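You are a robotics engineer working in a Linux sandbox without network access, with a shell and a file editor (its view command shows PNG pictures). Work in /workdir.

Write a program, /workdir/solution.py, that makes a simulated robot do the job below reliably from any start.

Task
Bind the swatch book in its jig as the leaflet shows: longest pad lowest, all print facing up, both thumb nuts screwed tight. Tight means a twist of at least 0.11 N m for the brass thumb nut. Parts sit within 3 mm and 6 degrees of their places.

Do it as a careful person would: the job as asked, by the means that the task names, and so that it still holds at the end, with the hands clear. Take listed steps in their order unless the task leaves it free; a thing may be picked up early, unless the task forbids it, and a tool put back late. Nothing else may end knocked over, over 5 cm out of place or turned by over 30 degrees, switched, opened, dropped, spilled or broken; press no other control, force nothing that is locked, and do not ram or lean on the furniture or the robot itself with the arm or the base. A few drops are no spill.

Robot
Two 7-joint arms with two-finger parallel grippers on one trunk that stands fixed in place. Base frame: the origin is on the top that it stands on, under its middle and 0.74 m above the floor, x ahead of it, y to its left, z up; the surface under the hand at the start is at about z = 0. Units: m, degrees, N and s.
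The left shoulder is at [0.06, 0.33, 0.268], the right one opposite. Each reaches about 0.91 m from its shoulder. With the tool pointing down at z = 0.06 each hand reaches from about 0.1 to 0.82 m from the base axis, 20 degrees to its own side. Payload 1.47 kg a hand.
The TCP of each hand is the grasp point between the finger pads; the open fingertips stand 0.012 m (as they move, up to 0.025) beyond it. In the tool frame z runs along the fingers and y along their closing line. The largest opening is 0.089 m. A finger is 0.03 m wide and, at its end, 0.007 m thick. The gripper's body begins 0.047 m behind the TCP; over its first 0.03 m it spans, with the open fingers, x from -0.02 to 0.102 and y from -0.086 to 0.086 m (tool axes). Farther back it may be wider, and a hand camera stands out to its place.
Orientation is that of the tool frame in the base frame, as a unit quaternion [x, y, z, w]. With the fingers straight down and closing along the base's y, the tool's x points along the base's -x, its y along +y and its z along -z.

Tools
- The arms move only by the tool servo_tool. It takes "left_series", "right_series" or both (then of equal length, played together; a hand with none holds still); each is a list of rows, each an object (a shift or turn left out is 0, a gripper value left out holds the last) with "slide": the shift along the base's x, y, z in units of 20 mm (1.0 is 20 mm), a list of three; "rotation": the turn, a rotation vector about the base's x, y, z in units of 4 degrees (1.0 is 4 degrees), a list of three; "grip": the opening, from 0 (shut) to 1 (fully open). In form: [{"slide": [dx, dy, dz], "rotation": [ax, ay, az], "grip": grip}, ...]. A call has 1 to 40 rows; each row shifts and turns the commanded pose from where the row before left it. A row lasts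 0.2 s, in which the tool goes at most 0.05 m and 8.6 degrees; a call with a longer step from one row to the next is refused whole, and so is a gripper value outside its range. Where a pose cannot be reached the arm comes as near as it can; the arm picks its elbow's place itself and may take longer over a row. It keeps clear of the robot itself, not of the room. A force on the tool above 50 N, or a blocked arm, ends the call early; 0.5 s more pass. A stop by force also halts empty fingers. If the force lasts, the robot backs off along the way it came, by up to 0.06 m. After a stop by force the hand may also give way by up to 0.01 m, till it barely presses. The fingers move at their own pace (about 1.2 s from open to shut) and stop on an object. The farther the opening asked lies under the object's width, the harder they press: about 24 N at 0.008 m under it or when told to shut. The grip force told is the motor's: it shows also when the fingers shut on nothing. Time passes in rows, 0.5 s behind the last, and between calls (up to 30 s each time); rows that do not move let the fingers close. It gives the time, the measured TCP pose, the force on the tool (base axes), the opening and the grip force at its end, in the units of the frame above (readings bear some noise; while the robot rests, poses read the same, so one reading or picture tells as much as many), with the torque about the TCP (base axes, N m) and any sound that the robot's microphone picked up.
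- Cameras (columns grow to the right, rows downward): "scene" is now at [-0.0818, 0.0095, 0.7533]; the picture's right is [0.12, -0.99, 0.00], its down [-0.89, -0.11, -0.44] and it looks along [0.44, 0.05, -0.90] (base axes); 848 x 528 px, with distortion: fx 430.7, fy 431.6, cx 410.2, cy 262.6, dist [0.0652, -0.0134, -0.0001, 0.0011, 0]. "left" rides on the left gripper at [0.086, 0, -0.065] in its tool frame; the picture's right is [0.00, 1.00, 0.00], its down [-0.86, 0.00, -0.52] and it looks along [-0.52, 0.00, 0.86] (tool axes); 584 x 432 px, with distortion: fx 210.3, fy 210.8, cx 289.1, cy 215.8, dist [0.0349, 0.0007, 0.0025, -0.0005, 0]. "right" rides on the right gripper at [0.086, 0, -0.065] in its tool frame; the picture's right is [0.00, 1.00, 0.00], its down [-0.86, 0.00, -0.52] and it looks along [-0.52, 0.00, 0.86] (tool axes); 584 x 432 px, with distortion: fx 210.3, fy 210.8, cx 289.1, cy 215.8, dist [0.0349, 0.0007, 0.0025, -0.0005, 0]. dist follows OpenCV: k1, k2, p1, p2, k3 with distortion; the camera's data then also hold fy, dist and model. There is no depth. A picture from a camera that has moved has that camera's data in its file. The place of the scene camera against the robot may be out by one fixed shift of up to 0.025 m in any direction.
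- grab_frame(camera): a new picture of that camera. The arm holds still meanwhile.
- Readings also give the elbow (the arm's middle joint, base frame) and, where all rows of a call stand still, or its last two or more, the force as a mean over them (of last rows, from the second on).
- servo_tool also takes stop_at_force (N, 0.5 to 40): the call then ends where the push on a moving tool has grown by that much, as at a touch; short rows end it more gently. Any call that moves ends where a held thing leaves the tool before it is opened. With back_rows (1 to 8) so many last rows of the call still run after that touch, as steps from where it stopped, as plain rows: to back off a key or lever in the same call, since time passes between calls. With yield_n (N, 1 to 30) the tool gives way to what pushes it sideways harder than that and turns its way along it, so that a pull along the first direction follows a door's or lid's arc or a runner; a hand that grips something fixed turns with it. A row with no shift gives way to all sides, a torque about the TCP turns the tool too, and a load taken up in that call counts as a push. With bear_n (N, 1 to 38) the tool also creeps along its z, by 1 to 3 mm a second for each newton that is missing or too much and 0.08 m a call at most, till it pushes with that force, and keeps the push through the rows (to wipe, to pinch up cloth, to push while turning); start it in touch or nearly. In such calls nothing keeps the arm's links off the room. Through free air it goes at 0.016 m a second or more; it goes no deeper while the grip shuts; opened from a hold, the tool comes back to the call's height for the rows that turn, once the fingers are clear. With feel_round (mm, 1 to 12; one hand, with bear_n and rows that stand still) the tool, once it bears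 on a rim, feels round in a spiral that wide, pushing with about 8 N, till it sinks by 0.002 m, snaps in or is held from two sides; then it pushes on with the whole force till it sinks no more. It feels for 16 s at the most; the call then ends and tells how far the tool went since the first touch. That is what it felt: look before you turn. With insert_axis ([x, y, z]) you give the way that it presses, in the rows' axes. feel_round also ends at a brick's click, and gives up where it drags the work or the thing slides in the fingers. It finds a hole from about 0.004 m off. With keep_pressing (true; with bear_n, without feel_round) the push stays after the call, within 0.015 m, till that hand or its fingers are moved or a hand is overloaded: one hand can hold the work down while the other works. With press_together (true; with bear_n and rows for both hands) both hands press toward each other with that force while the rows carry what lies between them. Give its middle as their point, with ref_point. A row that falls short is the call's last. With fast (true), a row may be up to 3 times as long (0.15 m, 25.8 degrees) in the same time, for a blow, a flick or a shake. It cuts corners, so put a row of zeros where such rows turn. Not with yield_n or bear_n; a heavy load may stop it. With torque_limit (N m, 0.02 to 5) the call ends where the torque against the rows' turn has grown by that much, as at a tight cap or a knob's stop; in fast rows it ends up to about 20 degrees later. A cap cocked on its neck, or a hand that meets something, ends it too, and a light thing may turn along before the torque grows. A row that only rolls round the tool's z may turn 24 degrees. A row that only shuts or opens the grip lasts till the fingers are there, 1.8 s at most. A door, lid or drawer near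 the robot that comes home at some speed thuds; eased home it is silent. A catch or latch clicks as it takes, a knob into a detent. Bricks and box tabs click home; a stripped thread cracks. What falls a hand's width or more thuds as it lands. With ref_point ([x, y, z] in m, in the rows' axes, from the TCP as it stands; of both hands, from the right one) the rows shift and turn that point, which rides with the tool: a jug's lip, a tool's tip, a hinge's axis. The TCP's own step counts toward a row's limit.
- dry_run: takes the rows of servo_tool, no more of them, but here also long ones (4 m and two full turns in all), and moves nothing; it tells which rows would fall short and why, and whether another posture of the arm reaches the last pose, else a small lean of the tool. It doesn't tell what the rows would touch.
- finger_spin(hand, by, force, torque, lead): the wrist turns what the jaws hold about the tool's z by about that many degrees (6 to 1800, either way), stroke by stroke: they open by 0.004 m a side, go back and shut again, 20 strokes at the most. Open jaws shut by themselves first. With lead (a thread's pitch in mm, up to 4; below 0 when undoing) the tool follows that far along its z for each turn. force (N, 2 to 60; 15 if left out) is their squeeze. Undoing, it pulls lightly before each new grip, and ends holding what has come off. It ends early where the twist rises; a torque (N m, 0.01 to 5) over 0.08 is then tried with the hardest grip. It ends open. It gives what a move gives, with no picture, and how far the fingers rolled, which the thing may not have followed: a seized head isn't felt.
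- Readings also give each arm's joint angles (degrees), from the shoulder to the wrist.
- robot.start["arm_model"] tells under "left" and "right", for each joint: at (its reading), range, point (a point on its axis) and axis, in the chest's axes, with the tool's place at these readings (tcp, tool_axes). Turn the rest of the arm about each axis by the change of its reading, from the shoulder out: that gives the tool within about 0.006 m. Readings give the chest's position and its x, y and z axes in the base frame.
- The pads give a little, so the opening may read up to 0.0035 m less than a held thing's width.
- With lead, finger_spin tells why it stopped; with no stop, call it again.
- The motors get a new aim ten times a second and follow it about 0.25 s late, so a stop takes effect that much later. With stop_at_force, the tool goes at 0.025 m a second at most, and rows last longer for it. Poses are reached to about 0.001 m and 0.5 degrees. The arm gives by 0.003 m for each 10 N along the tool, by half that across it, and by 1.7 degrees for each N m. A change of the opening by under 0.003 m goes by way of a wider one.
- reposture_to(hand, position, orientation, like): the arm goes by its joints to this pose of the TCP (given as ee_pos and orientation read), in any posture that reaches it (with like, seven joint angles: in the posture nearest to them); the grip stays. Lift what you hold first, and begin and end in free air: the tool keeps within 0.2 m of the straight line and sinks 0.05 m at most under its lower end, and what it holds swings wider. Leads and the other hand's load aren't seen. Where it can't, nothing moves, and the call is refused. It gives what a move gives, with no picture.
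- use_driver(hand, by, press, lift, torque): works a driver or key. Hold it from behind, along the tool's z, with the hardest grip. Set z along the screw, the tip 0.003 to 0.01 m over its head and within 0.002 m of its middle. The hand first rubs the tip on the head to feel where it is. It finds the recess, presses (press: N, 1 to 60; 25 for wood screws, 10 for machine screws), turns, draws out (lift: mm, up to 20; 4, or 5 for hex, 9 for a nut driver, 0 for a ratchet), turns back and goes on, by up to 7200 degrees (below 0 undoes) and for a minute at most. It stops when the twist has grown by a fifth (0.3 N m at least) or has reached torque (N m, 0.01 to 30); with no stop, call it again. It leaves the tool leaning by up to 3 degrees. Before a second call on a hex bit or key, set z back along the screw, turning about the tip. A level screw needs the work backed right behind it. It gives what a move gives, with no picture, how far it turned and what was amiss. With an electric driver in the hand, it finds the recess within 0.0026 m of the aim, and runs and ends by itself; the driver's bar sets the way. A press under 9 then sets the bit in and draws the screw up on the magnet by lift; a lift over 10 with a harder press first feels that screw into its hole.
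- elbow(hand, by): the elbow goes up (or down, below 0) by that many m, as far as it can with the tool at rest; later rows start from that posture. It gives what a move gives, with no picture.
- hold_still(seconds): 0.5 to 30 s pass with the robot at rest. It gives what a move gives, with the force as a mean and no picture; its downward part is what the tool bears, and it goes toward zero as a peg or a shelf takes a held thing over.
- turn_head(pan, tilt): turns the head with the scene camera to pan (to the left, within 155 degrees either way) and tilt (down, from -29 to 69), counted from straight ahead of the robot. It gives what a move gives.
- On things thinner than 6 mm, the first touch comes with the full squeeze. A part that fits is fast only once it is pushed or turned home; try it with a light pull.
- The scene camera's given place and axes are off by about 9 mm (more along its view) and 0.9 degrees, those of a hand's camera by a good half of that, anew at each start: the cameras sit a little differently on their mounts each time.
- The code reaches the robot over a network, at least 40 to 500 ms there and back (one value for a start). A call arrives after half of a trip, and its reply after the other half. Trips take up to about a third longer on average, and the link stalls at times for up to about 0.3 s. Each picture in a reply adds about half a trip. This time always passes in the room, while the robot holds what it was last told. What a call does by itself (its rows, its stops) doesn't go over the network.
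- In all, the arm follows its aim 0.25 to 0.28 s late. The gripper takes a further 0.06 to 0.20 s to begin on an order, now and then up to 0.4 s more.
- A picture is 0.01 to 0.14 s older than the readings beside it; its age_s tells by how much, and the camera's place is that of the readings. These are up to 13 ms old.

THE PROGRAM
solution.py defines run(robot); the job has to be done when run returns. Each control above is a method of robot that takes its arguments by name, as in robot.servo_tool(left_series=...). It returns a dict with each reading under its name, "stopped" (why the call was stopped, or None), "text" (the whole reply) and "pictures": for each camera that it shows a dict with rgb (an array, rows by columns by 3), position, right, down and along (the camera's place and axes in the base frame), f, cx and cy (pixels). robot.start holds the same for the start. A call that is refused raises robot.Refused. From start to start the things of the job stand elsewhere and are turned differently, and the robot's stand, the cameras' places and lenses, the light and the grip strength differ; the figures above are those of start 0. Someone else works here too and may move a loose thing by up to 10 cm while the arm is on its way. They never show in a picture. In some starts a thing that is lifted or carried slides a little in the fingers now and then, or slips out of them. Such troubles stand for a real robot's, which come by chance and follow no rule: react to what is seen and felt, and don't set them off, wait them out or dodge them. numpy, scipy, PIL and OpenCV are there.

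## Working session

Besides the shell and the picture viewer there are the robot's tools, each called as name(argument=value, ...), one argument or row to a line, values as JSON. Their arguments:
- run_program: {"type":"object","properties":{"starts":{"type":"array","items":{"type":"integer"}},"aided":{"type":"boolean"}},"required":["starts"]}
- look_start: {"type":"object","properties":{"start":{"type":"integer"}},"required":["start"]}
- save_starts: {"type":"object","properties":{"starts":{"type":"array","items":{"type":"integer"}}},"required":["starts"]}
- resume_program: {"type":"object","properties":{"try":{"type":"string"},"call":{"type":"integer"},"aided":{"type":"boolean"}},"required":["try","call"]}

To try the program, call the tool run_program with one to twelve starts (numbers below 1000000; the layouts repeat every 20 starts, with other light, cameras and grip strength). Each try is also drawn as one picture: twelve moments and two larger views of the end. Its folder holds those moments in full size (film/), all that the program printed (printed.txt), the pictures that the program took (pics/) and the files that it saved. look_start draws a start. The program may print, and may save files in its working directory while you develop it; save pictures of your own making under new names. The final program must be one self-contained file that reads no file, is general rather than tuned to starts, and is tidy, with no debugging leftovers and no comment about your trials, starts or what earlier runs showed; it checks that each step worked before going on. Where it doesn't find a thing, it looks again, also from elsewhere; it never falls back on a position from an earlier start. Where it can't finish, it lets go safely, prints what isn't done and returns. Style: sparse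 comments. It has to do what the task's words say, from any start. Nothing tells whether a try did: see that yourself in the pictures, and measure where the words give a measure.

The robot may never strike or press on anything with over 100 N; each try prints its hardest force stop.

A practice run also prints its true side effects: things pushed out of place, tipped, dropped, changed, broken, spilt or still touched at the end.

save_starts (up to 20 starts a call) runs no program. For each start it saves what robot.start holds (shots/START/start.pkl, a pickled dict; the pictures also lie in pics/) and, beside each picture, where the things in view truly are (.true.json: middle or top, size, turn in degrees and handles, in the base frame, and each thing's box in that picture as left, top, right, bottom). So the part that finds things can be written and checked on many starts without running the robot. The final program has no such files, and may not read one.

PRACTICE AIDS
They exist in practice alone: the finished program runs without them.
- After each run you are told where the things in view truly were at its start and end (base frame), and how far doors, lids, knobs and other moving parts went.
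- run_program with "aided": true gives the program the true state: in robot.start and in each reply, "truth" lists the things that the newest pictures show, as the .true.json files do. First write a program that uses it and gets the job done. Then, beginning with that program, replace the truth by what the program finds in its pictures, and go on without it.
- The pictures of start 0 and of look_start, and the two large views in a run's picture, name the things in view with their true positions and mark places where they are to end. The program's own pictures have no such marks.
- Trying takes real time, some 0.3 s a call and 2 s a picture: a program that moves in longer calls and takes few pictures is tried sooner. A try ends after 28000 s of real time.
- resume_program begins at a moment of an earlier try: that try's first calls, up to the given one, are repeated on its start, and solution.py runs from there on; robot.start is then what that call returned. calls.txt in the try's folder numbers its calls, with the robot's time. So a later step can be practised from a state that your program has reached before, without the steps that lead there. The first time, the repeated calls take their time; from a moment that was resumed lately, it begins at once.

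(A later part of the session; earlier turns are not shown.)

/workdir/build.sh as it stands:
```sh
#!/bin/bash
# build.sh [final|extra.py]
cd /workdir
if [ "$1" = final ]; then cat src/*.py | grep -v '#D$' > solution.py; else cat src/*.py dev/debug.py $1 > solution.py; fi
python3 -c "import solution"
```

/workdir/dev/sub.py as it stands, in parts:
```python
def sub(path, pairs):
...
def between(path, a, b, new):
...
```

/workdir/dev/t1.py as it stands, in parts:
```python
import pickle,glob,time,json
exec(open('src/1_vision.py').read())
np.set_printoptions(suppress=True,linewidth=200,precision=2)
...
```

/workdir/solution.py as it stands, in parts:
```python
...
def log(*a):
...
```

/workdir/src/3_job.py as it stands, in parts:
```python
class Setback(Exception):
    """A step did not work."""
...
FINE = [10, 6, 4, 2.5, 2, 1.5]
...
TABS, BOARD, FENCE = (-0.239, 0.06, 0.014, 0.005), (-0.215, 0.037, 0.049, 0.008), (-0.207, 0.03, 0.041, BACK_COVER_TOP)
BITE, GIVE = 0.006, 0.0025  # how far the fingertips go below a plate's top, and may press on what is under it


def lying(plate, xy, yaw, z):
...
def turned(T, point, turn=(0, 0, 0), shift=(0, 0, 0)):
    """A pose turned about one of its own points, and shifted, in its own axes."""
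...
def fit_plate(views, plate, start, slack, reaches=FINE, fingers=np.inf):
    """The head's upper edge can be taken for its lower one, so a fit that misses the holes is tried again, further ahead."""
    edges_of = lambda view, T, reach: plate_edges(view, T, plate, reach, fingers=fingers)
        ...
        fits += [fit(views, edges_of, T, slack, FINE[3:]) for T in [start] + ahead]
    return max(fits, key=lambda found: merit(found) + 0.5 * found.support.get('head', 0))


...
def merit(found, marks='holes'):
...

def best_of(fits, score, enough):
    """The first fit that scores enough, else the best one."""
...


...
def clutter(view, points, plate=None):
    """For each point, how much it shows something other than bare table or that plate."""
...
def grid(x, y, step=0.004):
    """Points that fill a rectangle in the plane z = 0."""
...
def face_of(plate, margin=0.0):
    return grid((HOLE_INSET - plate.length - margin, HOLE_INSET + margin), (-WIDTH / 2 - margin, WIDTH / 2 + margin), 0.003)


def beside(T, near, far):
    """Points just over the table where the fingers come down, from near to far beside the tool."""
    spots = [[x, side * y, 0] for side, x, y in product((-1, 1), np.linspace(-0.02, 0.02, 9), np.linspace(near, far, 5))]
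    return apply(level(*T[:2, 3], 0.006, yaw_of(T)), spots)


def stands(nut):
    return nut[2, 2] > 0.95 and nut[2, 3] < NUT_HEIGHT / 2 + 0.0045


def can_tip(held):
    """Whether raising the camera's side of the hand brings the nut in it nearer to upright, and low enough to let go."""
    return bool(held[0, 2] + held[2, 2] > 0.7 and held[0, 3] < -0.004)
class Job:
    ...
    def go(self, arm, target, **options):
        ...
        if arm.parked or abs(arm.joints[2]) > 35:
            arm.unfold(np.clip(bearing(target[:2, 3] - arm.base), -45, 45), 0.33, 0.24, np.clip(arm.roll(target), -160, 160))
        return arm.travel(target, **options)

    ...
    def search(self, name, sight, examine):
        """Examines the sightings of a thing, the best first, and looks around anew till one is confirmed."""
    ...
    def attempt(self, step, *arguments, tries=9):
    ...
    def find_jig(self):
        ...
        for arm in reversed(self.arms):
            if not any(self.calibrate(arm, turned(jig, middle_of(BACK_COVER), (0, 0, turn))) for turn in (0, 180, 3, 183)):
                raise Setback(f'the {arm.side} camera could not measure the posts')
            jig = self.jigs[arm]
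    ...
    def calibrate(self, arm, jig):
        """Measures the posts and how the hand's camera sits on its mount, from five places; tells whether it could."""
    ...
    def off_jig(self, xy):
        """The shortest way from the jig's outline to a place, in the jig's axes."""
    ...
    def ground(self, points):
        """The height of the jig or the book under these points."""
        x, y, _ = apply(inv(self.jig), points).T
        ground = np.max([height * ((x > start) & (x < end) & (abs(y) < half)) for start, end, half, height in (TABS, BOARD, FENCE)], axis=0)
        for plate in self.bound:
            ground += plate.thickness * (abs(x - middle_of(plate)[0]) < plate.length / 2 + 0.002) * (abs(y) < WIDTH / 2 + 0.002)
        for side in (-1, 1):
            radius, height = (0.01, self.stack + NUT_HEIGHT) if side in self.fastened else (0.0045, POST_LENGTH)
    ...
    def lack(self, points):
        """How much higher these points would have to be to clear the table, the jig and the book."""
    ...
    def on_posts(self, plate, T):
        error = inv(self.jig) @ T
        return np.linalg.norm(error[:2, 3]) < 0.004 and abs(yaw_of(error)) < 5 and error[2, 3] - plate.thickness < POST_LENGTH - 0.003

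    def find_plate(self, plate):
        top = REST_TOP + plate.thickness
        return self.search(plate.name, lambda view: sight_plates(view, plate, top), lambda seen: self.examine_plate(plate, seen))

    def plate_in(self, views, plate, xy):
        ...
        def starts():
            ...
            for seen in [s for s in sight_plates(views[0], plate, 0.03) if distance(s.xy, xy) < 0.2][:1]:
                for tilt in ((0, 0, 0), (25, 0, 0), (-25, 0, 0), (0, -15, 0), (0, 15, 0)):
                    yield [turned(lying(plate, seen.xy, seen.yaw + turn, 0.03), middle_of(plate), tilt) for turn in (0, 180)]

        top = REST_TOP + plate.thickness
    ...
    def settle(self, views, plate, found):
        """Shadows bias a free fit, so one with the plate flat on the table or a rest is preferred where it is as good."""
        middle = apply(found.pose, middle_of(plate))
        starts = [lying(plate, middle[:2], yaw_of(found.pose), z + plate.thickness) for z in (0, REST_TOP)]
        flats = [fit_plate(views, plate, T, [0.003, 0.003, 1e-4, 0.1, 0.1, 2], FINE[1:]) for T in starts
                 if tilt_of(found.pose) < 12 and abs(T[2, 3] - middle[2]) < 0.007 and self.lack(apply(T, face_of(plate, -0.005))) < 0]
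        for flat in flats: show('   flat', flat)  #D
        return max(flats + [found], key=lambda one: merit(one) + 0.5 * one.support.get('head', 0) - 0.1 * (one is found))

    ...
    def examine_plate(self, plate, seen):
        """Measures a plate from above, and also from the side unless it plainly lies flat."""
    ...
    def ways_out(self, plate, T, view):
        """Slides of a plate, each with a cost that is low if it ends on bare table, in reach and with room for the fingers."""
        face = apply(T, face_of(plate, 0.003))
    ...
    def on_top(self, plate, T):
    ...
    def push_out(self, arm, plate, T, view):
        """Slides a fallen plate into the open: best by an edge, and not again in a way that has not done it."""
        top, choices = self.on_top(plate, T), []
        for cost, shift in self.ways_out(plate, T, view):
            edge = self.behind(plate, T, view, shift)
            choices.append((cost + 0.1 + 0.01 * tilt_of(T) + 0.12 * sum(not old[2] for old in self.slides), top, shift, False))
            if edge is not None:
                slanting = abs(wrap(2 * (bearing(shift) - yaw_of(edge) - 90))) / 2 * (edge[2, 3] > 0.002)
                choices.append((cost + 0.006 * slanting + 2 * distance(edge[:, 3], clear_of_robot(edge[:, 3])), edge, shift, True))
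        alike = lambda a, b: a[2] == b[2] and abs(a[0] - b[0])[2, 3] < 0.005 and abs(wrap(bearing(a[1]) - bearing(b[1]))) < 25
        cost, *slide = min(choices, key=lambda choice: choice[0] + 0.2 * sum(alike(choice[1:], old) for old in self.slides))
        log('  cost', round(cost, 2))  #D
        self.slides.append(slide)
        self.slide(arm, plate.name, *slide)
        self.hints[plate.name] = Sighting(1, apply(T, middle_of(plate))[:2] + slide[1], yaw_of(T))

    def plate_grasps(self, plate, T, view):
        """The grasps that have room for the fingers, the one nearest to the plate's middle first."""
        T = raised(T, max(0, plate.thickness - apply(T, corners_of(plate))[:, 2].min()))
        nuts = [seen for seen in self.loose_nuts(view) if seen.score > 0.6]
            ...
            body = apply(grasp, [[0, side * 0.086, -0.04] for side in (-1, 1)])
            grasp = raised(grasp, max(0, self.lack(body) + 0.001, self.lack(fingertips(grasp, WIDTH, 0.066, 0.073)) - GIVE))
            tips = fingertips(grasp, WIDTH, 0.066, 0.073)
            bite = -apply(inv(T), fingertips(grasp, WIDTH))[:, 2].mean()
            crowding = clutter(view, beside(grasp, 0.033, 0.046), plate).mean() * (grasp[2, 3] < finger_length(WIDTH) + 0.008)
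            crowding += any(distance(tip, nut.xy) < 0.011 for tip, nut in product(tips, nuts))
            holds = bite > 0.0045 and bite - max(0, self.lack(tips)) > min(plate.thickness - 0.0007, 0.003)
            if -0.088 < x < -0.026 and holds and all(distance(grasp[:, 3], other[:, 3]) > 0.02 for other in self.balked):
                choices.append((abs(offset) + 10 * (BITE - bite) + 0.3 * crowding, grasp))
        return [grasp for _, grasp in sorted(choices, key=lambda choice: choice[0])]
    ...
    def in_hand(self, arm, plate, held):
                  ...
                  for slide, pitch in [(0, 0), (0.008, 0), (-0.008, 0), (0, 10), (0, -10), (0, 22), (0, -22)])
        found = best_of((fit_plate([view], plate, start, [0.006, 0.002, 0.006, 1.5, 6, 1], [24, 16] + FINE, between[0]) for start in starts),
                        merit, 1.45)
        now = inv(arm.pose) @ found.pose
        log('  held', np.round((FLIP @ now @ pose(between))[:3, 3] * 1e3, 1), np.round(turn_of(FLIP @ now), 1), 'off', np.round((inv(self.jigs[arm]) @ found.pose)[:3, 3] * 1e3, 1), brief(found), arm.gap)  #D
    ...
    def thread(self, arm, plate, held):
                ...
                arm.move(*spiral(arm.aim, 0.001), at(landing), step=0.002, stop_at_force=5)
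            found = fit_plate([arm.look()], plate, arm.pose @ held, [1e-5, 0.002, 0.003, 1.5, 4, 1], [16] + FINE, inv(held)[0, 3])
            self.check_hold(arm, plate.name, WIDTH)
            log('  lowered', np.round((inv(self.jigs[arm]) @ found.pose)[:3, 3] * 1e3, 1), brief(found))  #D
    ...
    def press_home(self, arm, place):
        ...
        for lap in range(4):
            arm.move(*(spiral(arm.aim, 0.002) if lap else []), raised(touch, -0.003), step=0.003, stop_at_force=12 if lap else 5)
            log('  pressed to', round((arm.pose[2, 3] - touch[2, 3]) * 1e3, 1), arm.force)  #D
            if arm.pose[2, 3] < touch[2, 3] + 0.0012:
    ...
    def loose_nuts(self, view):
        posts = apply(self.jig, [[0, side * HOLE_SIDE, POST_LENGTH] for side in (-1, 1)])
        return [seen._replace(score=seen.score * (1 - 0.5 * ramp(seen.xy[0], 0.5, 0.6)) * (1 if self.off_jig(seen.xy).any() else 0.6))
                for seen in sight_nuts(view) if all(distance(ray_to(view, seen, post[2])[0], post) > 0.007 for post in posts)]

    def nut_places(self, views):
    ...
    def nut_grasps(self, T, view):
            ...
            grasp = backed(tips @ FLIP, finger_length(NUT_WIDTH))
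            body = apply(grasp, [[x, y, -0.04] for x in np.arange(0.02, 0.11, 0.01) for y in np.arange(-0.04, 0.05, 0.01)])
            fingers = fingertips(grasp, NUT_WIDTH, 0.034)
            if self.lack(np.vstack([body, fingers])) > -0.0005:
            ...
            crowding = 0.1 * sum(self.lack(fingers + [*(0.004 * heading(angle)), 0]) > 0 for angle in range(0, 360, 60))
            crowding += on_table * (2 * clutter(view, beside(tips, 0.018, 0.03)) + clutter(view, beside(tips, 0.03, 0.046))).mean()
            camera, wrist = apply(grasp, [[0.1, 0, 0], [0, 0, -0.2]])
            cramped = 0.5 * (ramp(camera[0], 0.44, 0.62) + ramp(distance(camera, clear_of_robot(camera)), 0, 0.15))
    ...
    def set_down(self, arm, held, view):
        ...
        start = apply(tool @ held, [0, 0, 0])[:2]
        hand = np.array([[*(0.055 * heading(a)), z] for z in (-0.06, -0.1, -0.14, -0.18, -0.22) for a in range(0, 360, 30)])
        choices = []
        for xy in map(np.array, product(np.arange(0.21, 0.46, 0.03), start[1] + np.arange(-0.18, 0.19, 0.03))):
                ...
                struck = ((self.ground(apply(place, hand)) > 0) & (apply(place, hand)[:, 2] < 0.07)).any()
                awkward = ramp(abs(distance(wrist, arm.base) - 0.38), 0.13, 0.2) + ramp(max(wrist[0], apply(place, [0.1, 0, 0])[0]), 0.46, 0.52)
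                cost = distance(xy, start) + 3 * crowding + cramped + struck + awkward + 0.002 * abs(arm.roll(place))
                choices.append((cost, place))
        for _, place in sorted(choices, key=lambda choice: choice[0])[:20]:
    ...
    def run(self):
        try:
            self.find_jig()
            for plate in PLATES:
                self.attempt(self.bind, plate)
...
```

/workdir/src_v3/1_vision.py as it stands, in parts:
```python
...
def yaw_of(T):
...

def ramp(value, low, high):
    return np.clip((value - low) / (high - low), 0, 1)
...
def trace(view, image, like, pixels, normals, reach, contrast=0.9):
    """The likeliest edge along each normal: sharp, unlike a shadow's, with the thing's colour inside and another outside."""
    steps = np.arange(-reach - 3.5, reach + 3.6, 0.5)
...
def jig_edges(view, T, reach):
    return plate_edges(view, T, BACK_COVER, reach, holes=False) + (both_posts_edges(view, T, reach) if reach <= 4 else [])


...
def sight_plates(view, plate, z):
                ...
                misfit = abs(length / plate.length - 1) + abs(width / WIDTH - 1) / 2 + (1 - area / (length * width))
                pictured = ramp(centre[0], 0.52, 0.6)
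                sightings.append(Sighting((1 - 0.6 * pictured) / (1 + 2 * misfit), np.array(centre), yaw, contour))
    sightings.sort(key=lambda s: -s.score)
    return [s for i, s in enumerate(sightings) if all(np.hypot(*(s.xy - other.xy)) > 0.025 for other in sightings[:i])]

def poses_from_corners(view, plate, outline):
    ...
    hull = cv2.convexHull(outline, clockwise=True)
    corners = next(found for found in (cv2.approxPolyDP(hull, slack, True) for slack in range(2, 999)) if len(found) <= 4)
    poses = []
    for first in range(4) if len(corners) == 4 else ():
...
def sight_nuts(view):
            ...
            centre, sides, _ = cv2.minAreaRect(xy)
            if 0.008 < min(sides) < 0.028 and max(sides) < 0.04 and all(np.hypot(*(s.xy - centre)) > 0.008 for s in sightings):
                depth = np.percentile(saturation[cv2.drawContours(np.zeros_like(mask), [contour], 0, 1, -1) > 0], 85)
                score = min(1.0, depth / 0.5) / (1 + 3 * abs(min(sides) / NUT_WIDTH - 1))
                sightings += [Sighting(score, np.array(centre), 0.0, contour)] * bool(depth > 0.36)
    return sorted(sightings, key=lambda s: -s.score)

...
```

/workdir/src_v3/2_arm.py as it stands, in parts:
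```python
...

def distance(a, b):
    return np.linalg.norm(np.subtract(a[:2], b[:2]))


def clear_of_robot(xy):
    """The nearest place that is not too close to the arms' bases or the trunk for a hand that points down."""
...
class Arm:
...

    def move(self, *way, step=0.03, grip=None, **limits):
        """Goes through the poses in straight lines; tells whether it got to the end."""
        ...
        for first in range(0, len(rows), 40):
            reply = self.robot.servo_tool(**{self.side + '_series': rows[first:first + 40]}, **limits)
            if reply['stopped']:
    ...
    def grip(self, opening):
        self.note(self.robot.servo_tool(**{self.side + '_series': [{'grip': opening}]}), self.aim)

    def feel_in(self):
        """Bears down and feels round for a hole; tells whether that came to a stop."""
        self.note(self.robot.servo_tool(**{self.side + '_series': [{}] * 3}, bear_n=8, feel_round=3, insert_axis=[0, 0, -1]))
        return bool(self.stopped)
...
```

```bash
cd /workdir; python3 - <<'E'
import sys; sys.path.insert(0,'dev')
from sub import *
sub('src/1_vision.py', [
('''    """The likeliest edge along each normal: sharp, unlike a shadow's, with the thing's colour inside and another outside."""''',
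 '''    """The likeliest edge along each normal: sharper than a shadow's, with the thing's colour inside and not outside."""'''),
('''    return plate_edges(view, T, BACK_COVER, reach, holes=False) + (both_posts_edges(view, T, reach) if reach <= 4 else [])
''','''    posts = both_posts_edges(view, T, reach) if reach <= 4 else []
    return plate_edges(view, T, BACK_COVER, reach, holes=False) + posts
'''),
('''    corners = next(found for found in (cv2.approxPolyDP(hull, slack, True) for slack in range(2, 999)) if len(found) <= 4)
''','''    polygons = (cv2.approxPolyDP(hull, slack, True) for slack in range(2, 999))
    corners = next(polygon for polygon in polygons if len(polygon) <= 4)
'''),
('''            if 0.008 < min(sides) < 0.028 and max(sides) < 0.04 and all(np.hypot(*(s.xy - centre)) > 0.008 for s in sightings):
                depth = np.percentile(saturation[cv2.drawContours(np.zeros_like(mask), [contour], 0, 1, -1) > 0], 85)
                score = min(1.0, depth / 0.5) / (1 + 3 * abs(min(sides) / NUT_WIDTH - 1))
                sightings += [Sighting(score, np.array(centre), 0.0, contour)] * bool(depth > 0.36)
''','''            nut_sized = 0.008 < min(sides) < 0.028 and max(sides) < 0.04
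            if nut_sized and all(distance(seen.xy, centre) > 0.008 for seen in sightings):
                depth = np.percentile(saturation[cv2.drawContours(np.zeros_like(mask), [contour], 0, 1, -1) > 0], 85)
                score = min(1.0, depth / 0.5) / (1 + 3 * abs(min(sides) / NUT_WIDTH - 1))
                if depth > 0.36:
                    sightings.append(Sighting(score, np.array(centre), 0.0, contour))
'''),
("all(np.hypot(*(s.xy - other.xy)) > 0.025 for other in sightings[:i])]","all(distance(s.xy, other.xy) > 0.025 for other in sightings[:i])]"),
('''def ramp(value, low, high):''','''def distance(a, b):
    return np.linalg.norm(np.subtract(a[:2], b[:2]))


def ramp(value, low, high):'''),
('''                pictured = ramp(centre[0], 0.52, 0.6)
''','''                pictured = ramp(centre[0], 0.52, 0.6)  # so far ahead it is more likely a drawing in the leaflet
'''),
])
sub('src/2_arm.py', [
('''def distance(a, b):
    return np.linalg.norm(np.subtract(a[:2], b[:2]))


''',''),
('''    def move(self, *way, step=0.03, grip=None, **limits):''','''    def servo(self, rows, **options):
        return self.robot.servo_tool(**{self.side + '_series': rows}, **options)

    def move(self, *way, step=0.03, grip=None, **limits):'''),
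("reply = self.robot.servo_tool(**{self.side + '_series': rows[first:first + 40]}, **limits)","reply = self.servo(rows[first:first + 40], **limits)"),
("self.note(self.robot.servo_tool(**{self.side + '_series': [{'grip': opening}]}), self.aim)","self.note(self.servo([{'grip': opening}]), self.aim)"),
("self.note(self.robot.servo_tool(**{self.side + '_series': [{}] * 3}, bear_n=8, feel_round=3, insert_axis=[0, 0, -1]))","self.note(self.servo([{}] * 3, bear_n=8, feel_round=3, insert_axis=[0, 0, -1]))"),
])
sub('src/3_job.py', [
('''    """The head's upper edge can be taken for its lower one, so a fit that misses the holes is tried again, further ahead."""''',
 '''    """The head's upper edge can pass for its lower one, so a fit that misses the holes is tried again further ahead."""'''),
('''    return max(fits, key=lambda found: merit(found) + 0.5 * found.support.get('head', 0))
''','''    return max(fits, key=full_merit)
'''),
('''def best_of(fits, score, enough):''','''def full_merit(found):
    return merit(found) + 0.5 * found.support.get('head', 0)


def best_of(fits, score, enough):'''),
('''    return grid((HOLE_INSET - plate.length - margin, HOLE_INSET + margin), (-WIDTH / 2 - margin, WIDTH / 2 + margin), 0.003)
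''','''    half = WIDTH / 2 + margin
    return grid((HOLE_INSET - plate.length - margin, HOLE_INSET + margin), (-half, half), 0.003)
'''),
('''    spots = [[x, side * y, 0] for side, x, y in product((-1, 1), np.linspace(-0.02, 0.02, 9), np.linspace(near, far, 5))]
    return apply(level(*T[:2, 3], 0.006, yaw_of(T)), spots)
''','''    spots = product((-1, 1), np.linspace(-0.02, 0.02, 9), np.linspace(near, far, 5))
    return apply(level(*T[:2, 3], 0.006, yaw_of(T)), [[x, side * y, 0] for side, x, y in spots])
'''),
('''    """Whether raising the camera's side of the hand brings the nut in it nearer to upright, and low enough to let go."""''',
 '''    """Whether raising the camera's side of the hand turns the nut in it towards upright and leaves it low."""'''),
('''            arm.unfold(np.clip(bearing(target[:2, 3] - arm.base), -45, 45), 0.33, 0.24, np.clip(arm.roll(target), -160, 160))
''','''            azimuth = np.clip(bearing(target[:2, 3] - arm.base), -45, 45)
            arm.unfold(azimuth, 0.33, 0.24, np.clip(arm.roll(target), -160, 160))
'''),
('''            if not any(self.calibrate(arm, turned(jig, middle_of(BACK_COVER), (0, 0, turn))) for turn in (0, 180, 3, 183)):
''','''            guesses = [turned(jig, middle_of(BACK_COVER), (0, 0, turn)) for turn in (0, 180, 3, 183)]
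            if not any(self.calibrate(arm, guess) for guess in guesses):
'''),
('''        ground = np.max([height * ((x > start) & (x < end) & (abs(y) < half)) for start, end, half, height in (TABS, BOARD, FENCE)], axis=0)
        for plate in self.bound:
            ground += plate.thickness * (abs(x - middle_of(plate)[0]) < plate.length / 2 + 0.002) * (abs(y) < WIDTH / 2 + 0.002)
''','''        ground = np.zeros_like(x)
        for start, end, half, height in (TABS, BOARD, FENCE):
            ground[(x > start) & (x < end) & (abs(y) < half)] = height
        for plate in self.bound:
            over = (abs(x - middle_of(plate)[0]) < plate.length / 2 + 0.002) & (abs(y) < WIDTH / 2 + 0.002)
            ground[over] += plate.thickness
'''),
('''        return np.linalg.norm(error[:2, 3]) < 0.004 and abs(yaw_of(error)) < 5 and error[2, 3] - plate.thickness < POST_LENGTH - 0.003
''','''        below_tips = error[2, 3] - plate.thickness < POST_LENGTH - 0.003
        return below_tips and np.linalg.norm(error[:2, 3]) < 0.004 and abs(yaw_of(error)) < 5
'''),
('''        top = REST_TOP + plate.thickness
        return self.search(plate.name, lambda view: sight_plates(view, plate, top), lambda seen: self.examine_plate(plate, seen))
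''','''        sight = lambda view: sight_plates(view, plate, REST_TOP + plate.thickness)
        return self.search(plate.name, sight, lambda seen: self.examine_plate(plate, seen))
'''),
('''                for tilt in ((0, 0, 0), (25, 0, 0), (-25, 0, 0), (0, -15, 0), (0, 15, 0)):
                    yield [turned(lying(plate, seen.xy, seen.yaw + turn, 0.03), middle_of(plate), tilt) for turn in (0, 180)]
''','''                flats = [lying(plate, seen.xy, seen.yaw + turn, 0.03) for turn in (0, 180)]
                for tilt in ((0, 0, 0), (25, 0, 0), (-25, 0, 0), (0, -15, 0), (0, 15, 0)):
                    yield [turned(flat, middle_of(plate), tilt) for flat in flats]
'''),
('''        """Shadows bias a free fit, so one with the plate flat on the table or a rest is preferred where it is as good."""''',
 '''        """Shadows bias a free fit, so one that lies flat on the table or a rest is preferred where it is as good."""'''),
('''        flats = [fit_plate(views, plate, T, [0.003, 0.003, 1e-4, 0.1, 0.1, 2], FINE[1:]) for T in starts
                 if tilt_of(found.pose) < 12 and abs(T[2, 3] - middle[2]) < 0.007 and self.lack(apply(T, face_of(plate, -0.005))) < 0]
''','''        flats = [fit_plate(views, plate, T, [0.003, 0.003, 1e-4, 0.1, 0.1, 2], FINE[1:]) for T in starts
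                 if tilt_of(found.pose) < 12 and abs(T[2, 3] - middle[2]) < 0.007
                 and self.lack(apply(T, face_of(plate, -0.005))) < 0]
'''),
("key=lambda one: merit(one) + 0.5 * one.support.get('head', 0) - 0.1 * (one is found))","key=lambda one: full_merit(one) - 0.1 * (one is found))"),
('''        """Slides of a plate, each with a cost that is low if it ends on bare table, in reach and with room for the fingers."""''',
 '''        """Shifts of a plate with their costs, low where it ends on bare table, in reach and with room to grip it."""'''),
('''        top, choices = self.on_top(plate, T), []
        for cost, shift in self.ways_out(plate, T, view):
            edge = self.behind(plate, T, view, shift)
            choices.append((cost + 0.1 + 0.01 * tilt_of(T) + 0.12 * sum(not old[2] for old in self.slides), top, shift, False))
            if edge is not None:
                slanting = abs(wrap(2 * (bearing(shift) - yaw_of(edge) - 90))) / 2 * (edge[2, 3] > 0.002)
                choices.append((cost + 0.006 * slanting + 2 * distance(edge[:, 3], clear_of_robot(edge[:, 3])), edge, shift, True))
        alike = lambda a, b: a[2] == b[2] and abs(a[0] - b[0])[2, 3] < 0.005 and abs(wrap(bearing(a[1]) - bearing(b[1]))) < 25
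        cost, *slide = min(choices, key=lambda choice: choice[0] + 0.2 * sum(alike(choice[1:], old) for old in self.slides))
        log('  cost', round(cost, 2))  #D
        self.slides.append(slide)
        self.slide(arm, plate.name, *slide)
        self.hints[plate.name] = Sighting(1, apply(T, middle_of(plate))[:2] + slide[1], yaw_of(T))
''','''        top, choices = self.on_top(plate, T), []
        dragging = 0.1 + 0.01 * tilt_of(T) + 0.12 * sum(not old.by_edge for old in self.slides)
        for cost, shift in self.ways_out(plate, T, view):
            edge = self.behind(plate, T, view, shift)
            choices.append((cost + dragging, Slide(top, shift, False)))
            if edge is not None:
                slanting = abs(wrap(2 * (bearing(shift) - yaw_of(edge) - 90))) / 2 * (edge[2, 3] > 0.002)
                cramped = distance(edge[:, 3], clear_of_robot(edge[:, 3]))
                choices.append((cost + 0.006 * slanting + 2 * cramped, Slide(edge, shift, True)))
        if not choices:
            raise Setback(f'the {plate.name} is hemmed in')
        _, slide = min(choices, key=lambda choice: choice[0] + 0.2 * sum(alike(choice[1], old) for old in self.slides))
        log('  cost', round(_, 2))  #D
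        self.slides.append(slide)
        self.slide(arm, plate.name, *slide)
        self.hints[plate.name] = Sighting(1, apply(T, middle_of(plate))[:2] + slide.shift, yaw_of(T))
'''),
('''def stands(nut):''','''Slide = namedtuple('Slide', 'spot shift by_edge')


def alike(a, b):
    same_way = abs(wrap(bearing(a.shift) - bearing(b.shift))) < 25
    return same_way and a.by_edge == b.by_edge and abs(a.spot[2, 3] - b.spot[2, 3]) < 0.005


def stands(nut):'''),
('''            grasp = raised(grasp, max(0, self.lack(body) + 0.001, self.lack(fingertips(grasp, WIDTH, 0.066, 0.073)) - GIVE))
            tips = fingertips(grasp, WIDTH, 0.066, 0.073)
            bite = -apply(inv(T), fingertips(grasp, WIDTH))[:, 2].mean()
            crowding = clutter(view, beside(grasp, 0.033, 0.046), plate).mean() * (grasp[2, 3] < finger_length(WIDTH) + 0.008)
            crowding += any(distance(tip, nut.xy) < 0.011 for tip, nut in product(tips, nuts))
            holds = bite > 0.0045 and bite - max(0, self.lack(tips)) > min(plate.thickness - 0.0007, 0.003)
            if -0.088 < x < -0.026 and holds and all(distance(grasp[:, 3], other[:, 3]) > 0.02 for other in self.balked):
''','''            grasp = raised(grasp, max(0, self.lack(body) + 0.001, self.lack(fingertips(grasp, *CLOSING)) - GIVE))
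            tips = fingertips(grasp, *CLOSING)
            bite = -apply(inv(T), fingertips(grasp, WIDTH))[:, 2].mean()
            low = grasp[2, 3] < finger_length(WIDTH) + 0.008
            crowding = low * clutter(view, beside(grasp, 0.033, 0.046), plate).mean()
            crowding += any(distance(tip, nut.xy) < 0.011 for tip, nut in product(tips, nuts))
            holds = bite > 0.0045 and bite - max(0, self.lack(tips)) > min(plate.thickness - 0.0007, 0.003)
            untried = all(distance(grasp[:, 3], other[:, 3]) > 0.02 for other in self.balked)
            if -0.088 < x < -0.026 and holds and untried:
'''),
("BITE, GIVE = 0.006, 0.0025  # how far the fingertips go below a plate's top, and may press on what is under it\n",
 "BITE, GIVE = 0.006, 0.0025  # how far the fingertips go below a plate's top, and may press on what is under it\nCLOSING = (WIDTH, 0.066, 0.073)  # openings that the fingers pass as they close on a plate\n"),
('''        found = best_of((fit_plate([view], plate, start, [0.006, 0.002, 0.006, 1.5, 6, 1], [24, 16] + FINE, between[0]) for start in starts),
                        merit, 1.45)
''','''        slack = [0.006, 0.002, 0.006, 1.5, 6, 1]
        found = best_of((fit_plate([view], plate, T, slack, [24, 16] + FINE, between[0]) for T in starts), merit, 1.45)
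'''),
('''            found = fit_plate([arm.look()], plate, arm.pose @ held, [1e-5, 0.002, 0.003, 1.5, 4, 1], [16] + FINE, inv(held)[0, 3])
''','''            slack = [1e-5, 0.002, 0.003, 1.5, 4, 1]
            found = fit_plate([arm.look()], plate, arm.pose @ held, slack, [16] + FINE, inv(held)[0, 3])
'''),
('''            arm.move(*(spiral(arm.aim, 0.002) if lap else []), raised(touch, -0.003), step=0.003, stop_at_force=12 if lap else 5)
''','''            wiggle, force = (spiral(arm.aim, 0.002), 12) if lap else ([], 5)
            arm.move(*wiggle, raised(touch, -0.003), step=0.003, stop_at_force=force)
'''),
('''        return [seen._replace(score=seen.score * (1 - 0.5 * ramp(seen.xy[0], 0.5, 0.6)) * (1 if self.off_jig(seen.xy).any() else 0.6))
                for seen in sight_nuts(view) if all(distance(ray_to(view, seen, post[2])[0], post) > 0.007 for post in posts)]
''','''        belief = lambda xy: (1 - 0.5 * ramp(xy[0], 0.5, 0.6)) * (1 if self.off_jig(xy).any() else 0.6)
        return [seen._replace(score=seen.score * belief(seen.xy)) for seen in sight_nuts(view)
                if all(distance(ray_to(view, seen, post[2])[0], post) > 0.007 for post in posts)]
'''),
('''            body = apply(grasp, [[x, y, -0.04] for x in np.arange(0.02, 0.11, 0.01) for y in np.arange(-0.04, 0.05, 0.01)])
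''','''            body = apply(backed(grasp, 0.04), grid((0.02, 0.10), (-0.04, 0.04), 0.01))
'''),
('''            crowding += on_table * (2 * clutter(view, beside(tips, 0.018, 0.03)) + clutter(view, beside(tips, 0.03, 0.046))).mean()
''','''            near, far = (clutter(view, beside(tips, *span)).mean() for span in ((0.018, 0.03), (0.03, 0.046)))
            crowding += on_table * (2 * near + far)
'''),
('''        hand = np.array([[*(0.055 * heading(a)), z] for z in (-0.06, -0.1, -0.14, -0.18, -0.22) for a in range(0, 360, 30)])
''','''        hand = np.array([[*(0.055 * heading(a)), -z] for z in np.linspace(0.06, 0.22, 5) for a in range(0, 360, 30)])
'''),
('''                awkward = ramp(abs(distance(wrist, arm.base) - 0.38), 0.13, 0.2) + ramp(max(wrist[0], apply(place, [0.1, 0, 0])[0]), 0.46, 0.52)
''','''                awkward = ramp(abs(distance(wrist, arm.base) - 0.38), 0.13, 0.2)
                awkward += ramp(max(wrist[0], apply(place, [0.1, 0, 0])[0]), 0.46, 0.52)
'''),
('''            self.find_jig()
            for plate''','''            self.attempt(self.find_jig, tries=2)
            for plate'''),
])
E
./build.sh final; awk 'length($0)>120 {print NR": "length($0)": "$0}' solution.py; wc solution.py; grep -n "log(\|show(" solution.py
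python3 - <<'E'
import ast,re
src=open('/workdir/solution.py').read()
t=ast.parse(src)
names=set()
for n in ast.walk(t):
    if isinstance(n,(ast.FunctionDef,ast.ClassDef)): names.add(n.name)
    if isinstance(n,ast.Name) and isinstance(n.ctx,ast.Store): names.add(n.id)
    if isinstance(n,ast.Attribute) and isinstance(n.ctx,ast.Store): names.add(n.attr)
print([n for n in names if len(re.findall(r'\b'+n+r'\b',src))<2])
E
```

```text
 1469  8972 73778 solution.py
[]
```

```bash
cd /workdir; cat dev/chaos.py; cat dev/nutchaos.py; cat dev/rec.sh dev/nuts.sh; ./build.sh dev/chaos.py
```

```text
def truth_of(robot, side, word):
    t = robot.grab_frame(camera=side).get('truth') or []
    t = t['things'] if isinstance(t, dict) and 'things' in t else t
    return [(x['centre'], x['yaw'], x['tilt'], x['foot_top_z']) for x in t if word in x['name']]


class Chaos(Job):
    DROPS = 2
    def thread(self, arm, plate, held):
        n = self.drops.get(plate.name, 0)
        if n >= self.DROPS:
            return Job.thread(self, arm, plate, held)
        self.drops[plate.name] = n + 1
        rng = self.rng
        target = raised(self.jigs[arm], POST_LENGTH + 0.03 + plate.thickness) @ inv(held)
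        kind = rng.random()
        if kind < 0.7:
            away = arm.aim[:2, 3] - target[:2, 3]
            if np.linalg.norm(away) < 0.12: away = heading(rng.uniform(0, 360))
            off = away / np.linalg.norm(away) * rng.uniform(0, 0.11)
            target = pose((*off, 0)) @ target @ pose(turn=(0, 0, rng.normal(0, 10)))
        elif kind < 0.8:
            target = raised(target, -rng.uniform(0.005, 0.025))
        else:
            target = upright(clear_of_robot(arm.aim[:2, 3] + rng.normal(0, 0.04, 2)), 0.1, yaw_of(arm.aim) + rng.normal(0, 10))
        arm.move(*arm.route(target))
        self.check_hold(arm, plate.name, WIDTH)
        v = rng.normal(0, 0.3, 2) * (rng.random() < 0.5)
        arm.note(self.robot.servo_tool(**{arm.side + '_series': [{'grip': OPEN, 'slide': [*v, 0.01]}, {'slide': [*v, 0.01]}, {}]}))
        self.carried = None
        self.hints[plate.name] = Sighting(1, arm.pose[:2, 3], yaw_of(arm.pose))
        arm.rise(0.13)
        t = truth_of(self.robot, arm.side, plate.name.split()[0])
        log('DROP', plate.name, n, 'calls', [(np.round((inv(self.jig) @ [*c, 1])[:3] * 1e3), y, ti, f) for c, y, ti, f in t])
        raise Setback('')

    def attempt(self, step, *a, tries=9):
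        return Job.attempt(self, step, *a, tries=tries + 3)

    def fasten(self, side):
        raise Lost('end of test')


def run(robot):
    global print
    print = lambda *a: a[0].startswith('Setback') or __import__('builtins').print(*a)
    job = Chaos(robot)
    job.drops = {}
    job.rng = np.random.default_rng(int(abs(robot.start['pictures']['scene']['position'][0]) * 1e7))
    job.run()


def truth_of(robot, side, word):
    t = robot.grab_frame(camera=side).get('truth') or []
    t = t['things'] if isinstance(t, dict) and 'things' in t else t
    return [(x['centre'], x['yaw'], x['tilt']) for x in t if word in x['name']]


class Chaos(Job):
    DROPS = 5
    def put_nut(self, side):
        n = self.drops.get(side, 0)
        if n >= self.DROPS:
            return Job.put_nut(self, side)
        arm, held = self.take_nut()
        self.drops[side] = n + 1
        rng = self.rng
        target = self.post(arm, side) @ pose((-0.012, 0, 0.02 + NUT_HEIGHT / 2)) @ inv(held)
        way = arm.route(target, self.carrying_height)
        k = rng.integers(max(1, len(way) - 5), len(way) + 1)
        a, b = way[k - 2] if k > 1 else arm.aim, way[k - 1]
        arm.move(*way[:k - 1], pose((a - b)[:3, 3] * rng.random()) @ b, step=0.02)
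        self.check_hold(arm, 'thumb nut', NUT_WIDTH)
        v = (b - a)[:2, 3] / (np.linalg.norm((b - a)[:2, 3]) + 1e-6) * rng.uniform(0, 0.8)
        arm.note(self.robot.servo_tool(**{arm.side + '_series': [{'grip': NARROW, 'slide': [*v, 0.01]}, {'slide': [*v, 0.01]}, {'slide': [*v, 0.01]}, {}]}))
        self.carried = None
        self.hints['thumb nut'] = Sighting(1, arm.pose[:2, 3], yaw_of(arm.pose))
        arm.rise(0.14, grip=WIDE); self.robot.hold_still(seconds=1)
        t = truth_of(self.robot, arm.side, 'nut')
        log('DROP', n, [(np.round(np.array(c) * 1e3).astype(int).tolist(), np.round((inv(self.jig) @ [*c, 1])[:2] * 1e3).astype(int).tolist(), y, ti) for c, y, ti in t])
        raise Setback('')

    def attempt(self, step, *a, tries=9):
        return Job.attempt(self, step, *a, tries=tries + 6)

    def tighten(self, side):
        self.tight.add(side)


def run(robot):
    global print
    print = lambda *a: a[0] == 'Setback: ' or __import__('builtins').print(*a)
    job = Chaos(robot)
    job.drops = {}
    job.rng = np.random.default_rng(int(abs(robot.start['pictures']['scene']['position'][0]) * 1e7))
    job.run()
#!/bin/bash
grep -E "DROP|slide|push|SETBACK .|grip|hover2|seat|pressed" $1/log.txt | grep -v stopped | sed -E 's/ +/ /g; s/array//g; s/ calls//; s/\[ /[/g; s/^ seat.*/ seat/; s/^ pressed.*/ press/; s/^ grip \[[^]]*\] ([0-9.]+).*/ grip \1/; s/^ hover2 \[[-0-9. ]+ ([-0-9.]+) ?\] (\[.*\]).*/ h2 z\1 \2/; s/^ (slide|push) [a-z]+ [a-z]+ \[[-0-9. ]+ ([-0-9.]+) ?\]/ \1 z\2/; s/SETBACK the [a-z]+ (pad|cover)/!!/; s/ (pad|cover) / /' | cut -c1-75 | awk '/DROP/{printf "\n"} {printf "%s |", $0}' | cut -c1-${2:-420}; echo
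#!/bin/bash
sed -n '/^thumb nut lap/,$p' $1/log.txt | grep -E "DROP|SETBACK the|nut\?|nut grasp|hole|set down|slide|^  put|dry|thumb nut lap|depth" | sed -E 's/ +/ /g; s/\[ /[/g; s/ \]/]/g; s/^ dry.*/ dry/; s/thumb nut lap ([0-9]).*/lap\1/; s/ nut\? \[[^]]*\]/ ?/; s/nut grasp/G/; s/\.([] ])/\1/g; s/^ put (\[[^]]*\]).*/ put \1/' | cut -c1-130 | awk '/DROP/{printf "\n"} {printf "%s |", $0}' | cut -c1-${2:-900}; echo
```

run_program(
  starts=[23,10],
  aided=true,
)

```text
start 23: the program ran to its end; ended at 1034 s after 556 calls; force stops 1, the hardest at 50 N; side effects: none; picture: runs/038_start23/film.png
truly, at the start (base frame, m): purple card pad middle [0.245, -0.181, 0.014], turned -89.0 degrees; blue card pad middle [0.376, 0.302, 0.014], turned -93.0 degrees; green card pad middle [0.196, 0.31, 0.014], turned -93.0 degrees; yellow card pad middle [0.335, -0.18, 0.014], turned -89.0 degrees; orange card pad middle [0.286, 0.306, 0.014], turned -93.0 degrees; pink card pad middle [0.155, -0.181, 0.014], turned -89.0 degrees; front cover middle [0.467, -0.009, 0.014], turned -64.0 degrees; brass thumb nut middle [0.438, 0.091, 0.007], turned -78.0 degrees; brass thumb nut middle [0.502, 0.128, 0.007], turned -31.0 degrees; cover rest middle [0.467, -0.009, 0.006], turned -64.0 degrees; card rest middle [0.286, 0.306, 0.006], turned -93.0 degrees; leaflet middle [0.668, 0.147, 0.133], turned -90.0 degrees; cover board carton middle [0.7, 0.51, 0.045], turned -88.0 degrees; back cover middle [0.31, 0.07, 0.028], turned -90.0 degrees; binding post carton middle [0.68, -0.36, 0.025], turned -95.0 degrees; card rest middle [0.245, -0.181, 0.006], turned -89.0 degrees
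truly, at the end (base frame, m): purple card pad middle [0.31, 0.073, 0.013], turned -90.0 degrees; blue card pad middle [0.311, 0.082, 0.018], turned -90.0 degrees; green card pad middle [0.311, 0.091, 0.022], turned -89.0 degrees; yellow card pad middle [0.311, 0.101, 0.027], turned -89.0 degrees; orange card pad middle [0.311, 0.111, 0.031], turned -90.0 degrees; pink card pad middle [0.311, 0.12, 0.036], turned -90.0 degrees; front cover middle [0.31, 0.13, 0.039], turned -90.0 degrees; brass thumb nut middle [0.453, 0.093, 0.007], turned -83.0 degrees; brass thumb nut middle [0.502, 0.128, 0.007], turned -31.0 degrees
Stopped: end of test. Not done: tightening 2 of the 2 thumb nuts.

start 10: the program ran to its end; ended at 664 s after 458 calls; force stops 0; side effects: none; picture: runs/038_start10/film.png
truly, at the start (base frame, m): purple card pad middle [0.4, -0.249, 0.014], turned -78.0 degrees; blue card pad middle [0.488, 0.321, 0.014], turned -82.0 degrees; green card pad middle [0.309, 0.297, 0.014], turned -82.0 degrees; yellow card pad middle [0.488, -0.231, 0.014], turned -78.0 degrees; orange card pad middle [0.398, 0.309, 0.014], turned -82.0 degrees; pink card pad middle [0.311, -0.267, 0.014], turned -78.0 degrees; front cover middle [0.47, 0.058, 0.014], turned -62.0 degrees; brass thumb nut middle [0.392, 0.142, 0.007], turned -52.0 degrees; brass thumb nut middle [0.163, 0.086, 0.007], turned 93.0 degrees; card rest middle [0.398, 0.309, 0.006], turned -82.0 degrees; back cover middle [0.31, 0.02, 0.028], turned -90.0 degrees; cover rest middle [0.47, 0.058, 0.006], turned -62.0 degrees; cover board carton middle [0.7, 0.46, 0.045], turned -88.0 degrees; leaflet middle [0.669, -0.094, 0.133], turned -89.0 degrees; card rest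 middle [0.4, -0.249, 0.006], turned -78.0 degrees
truly, at the end (base frame, m): purple card pad middle [0.313, 0.023, 0.013], turned -88.0 degrees; blue card pad middle [0.31, 0.032, 0.018], turned -91.0 degrees; green card pad middle [0.413, 0.127, 0.04], turned -169.0 degrees; yellow card pad middle [0.487, -0.231, 0.014], turned -78.0 degrees; orange card pad middle [0.398, 0.309, 0.014], turned -82.0 degrees; pink card pad middle [0.311, -0.267, 0.014], turned -78.0 degrees; front cover middle [0.492, 0.06, 0.014], turned -85.0 degrees; brass thumb nut middle [0.463, 0.129, 0.007], turned -62.0 degrees; brass thumb nut middle [0.163, 0.086, 0.007], turned 93.0 degrees
Stopped: the green pad was not found. Not done: placing the green pad, placing the yellow pad, placing the orange pad, placing the pink pad, placing the front cover, tightening 2 of the 2 thumb nuts.
```

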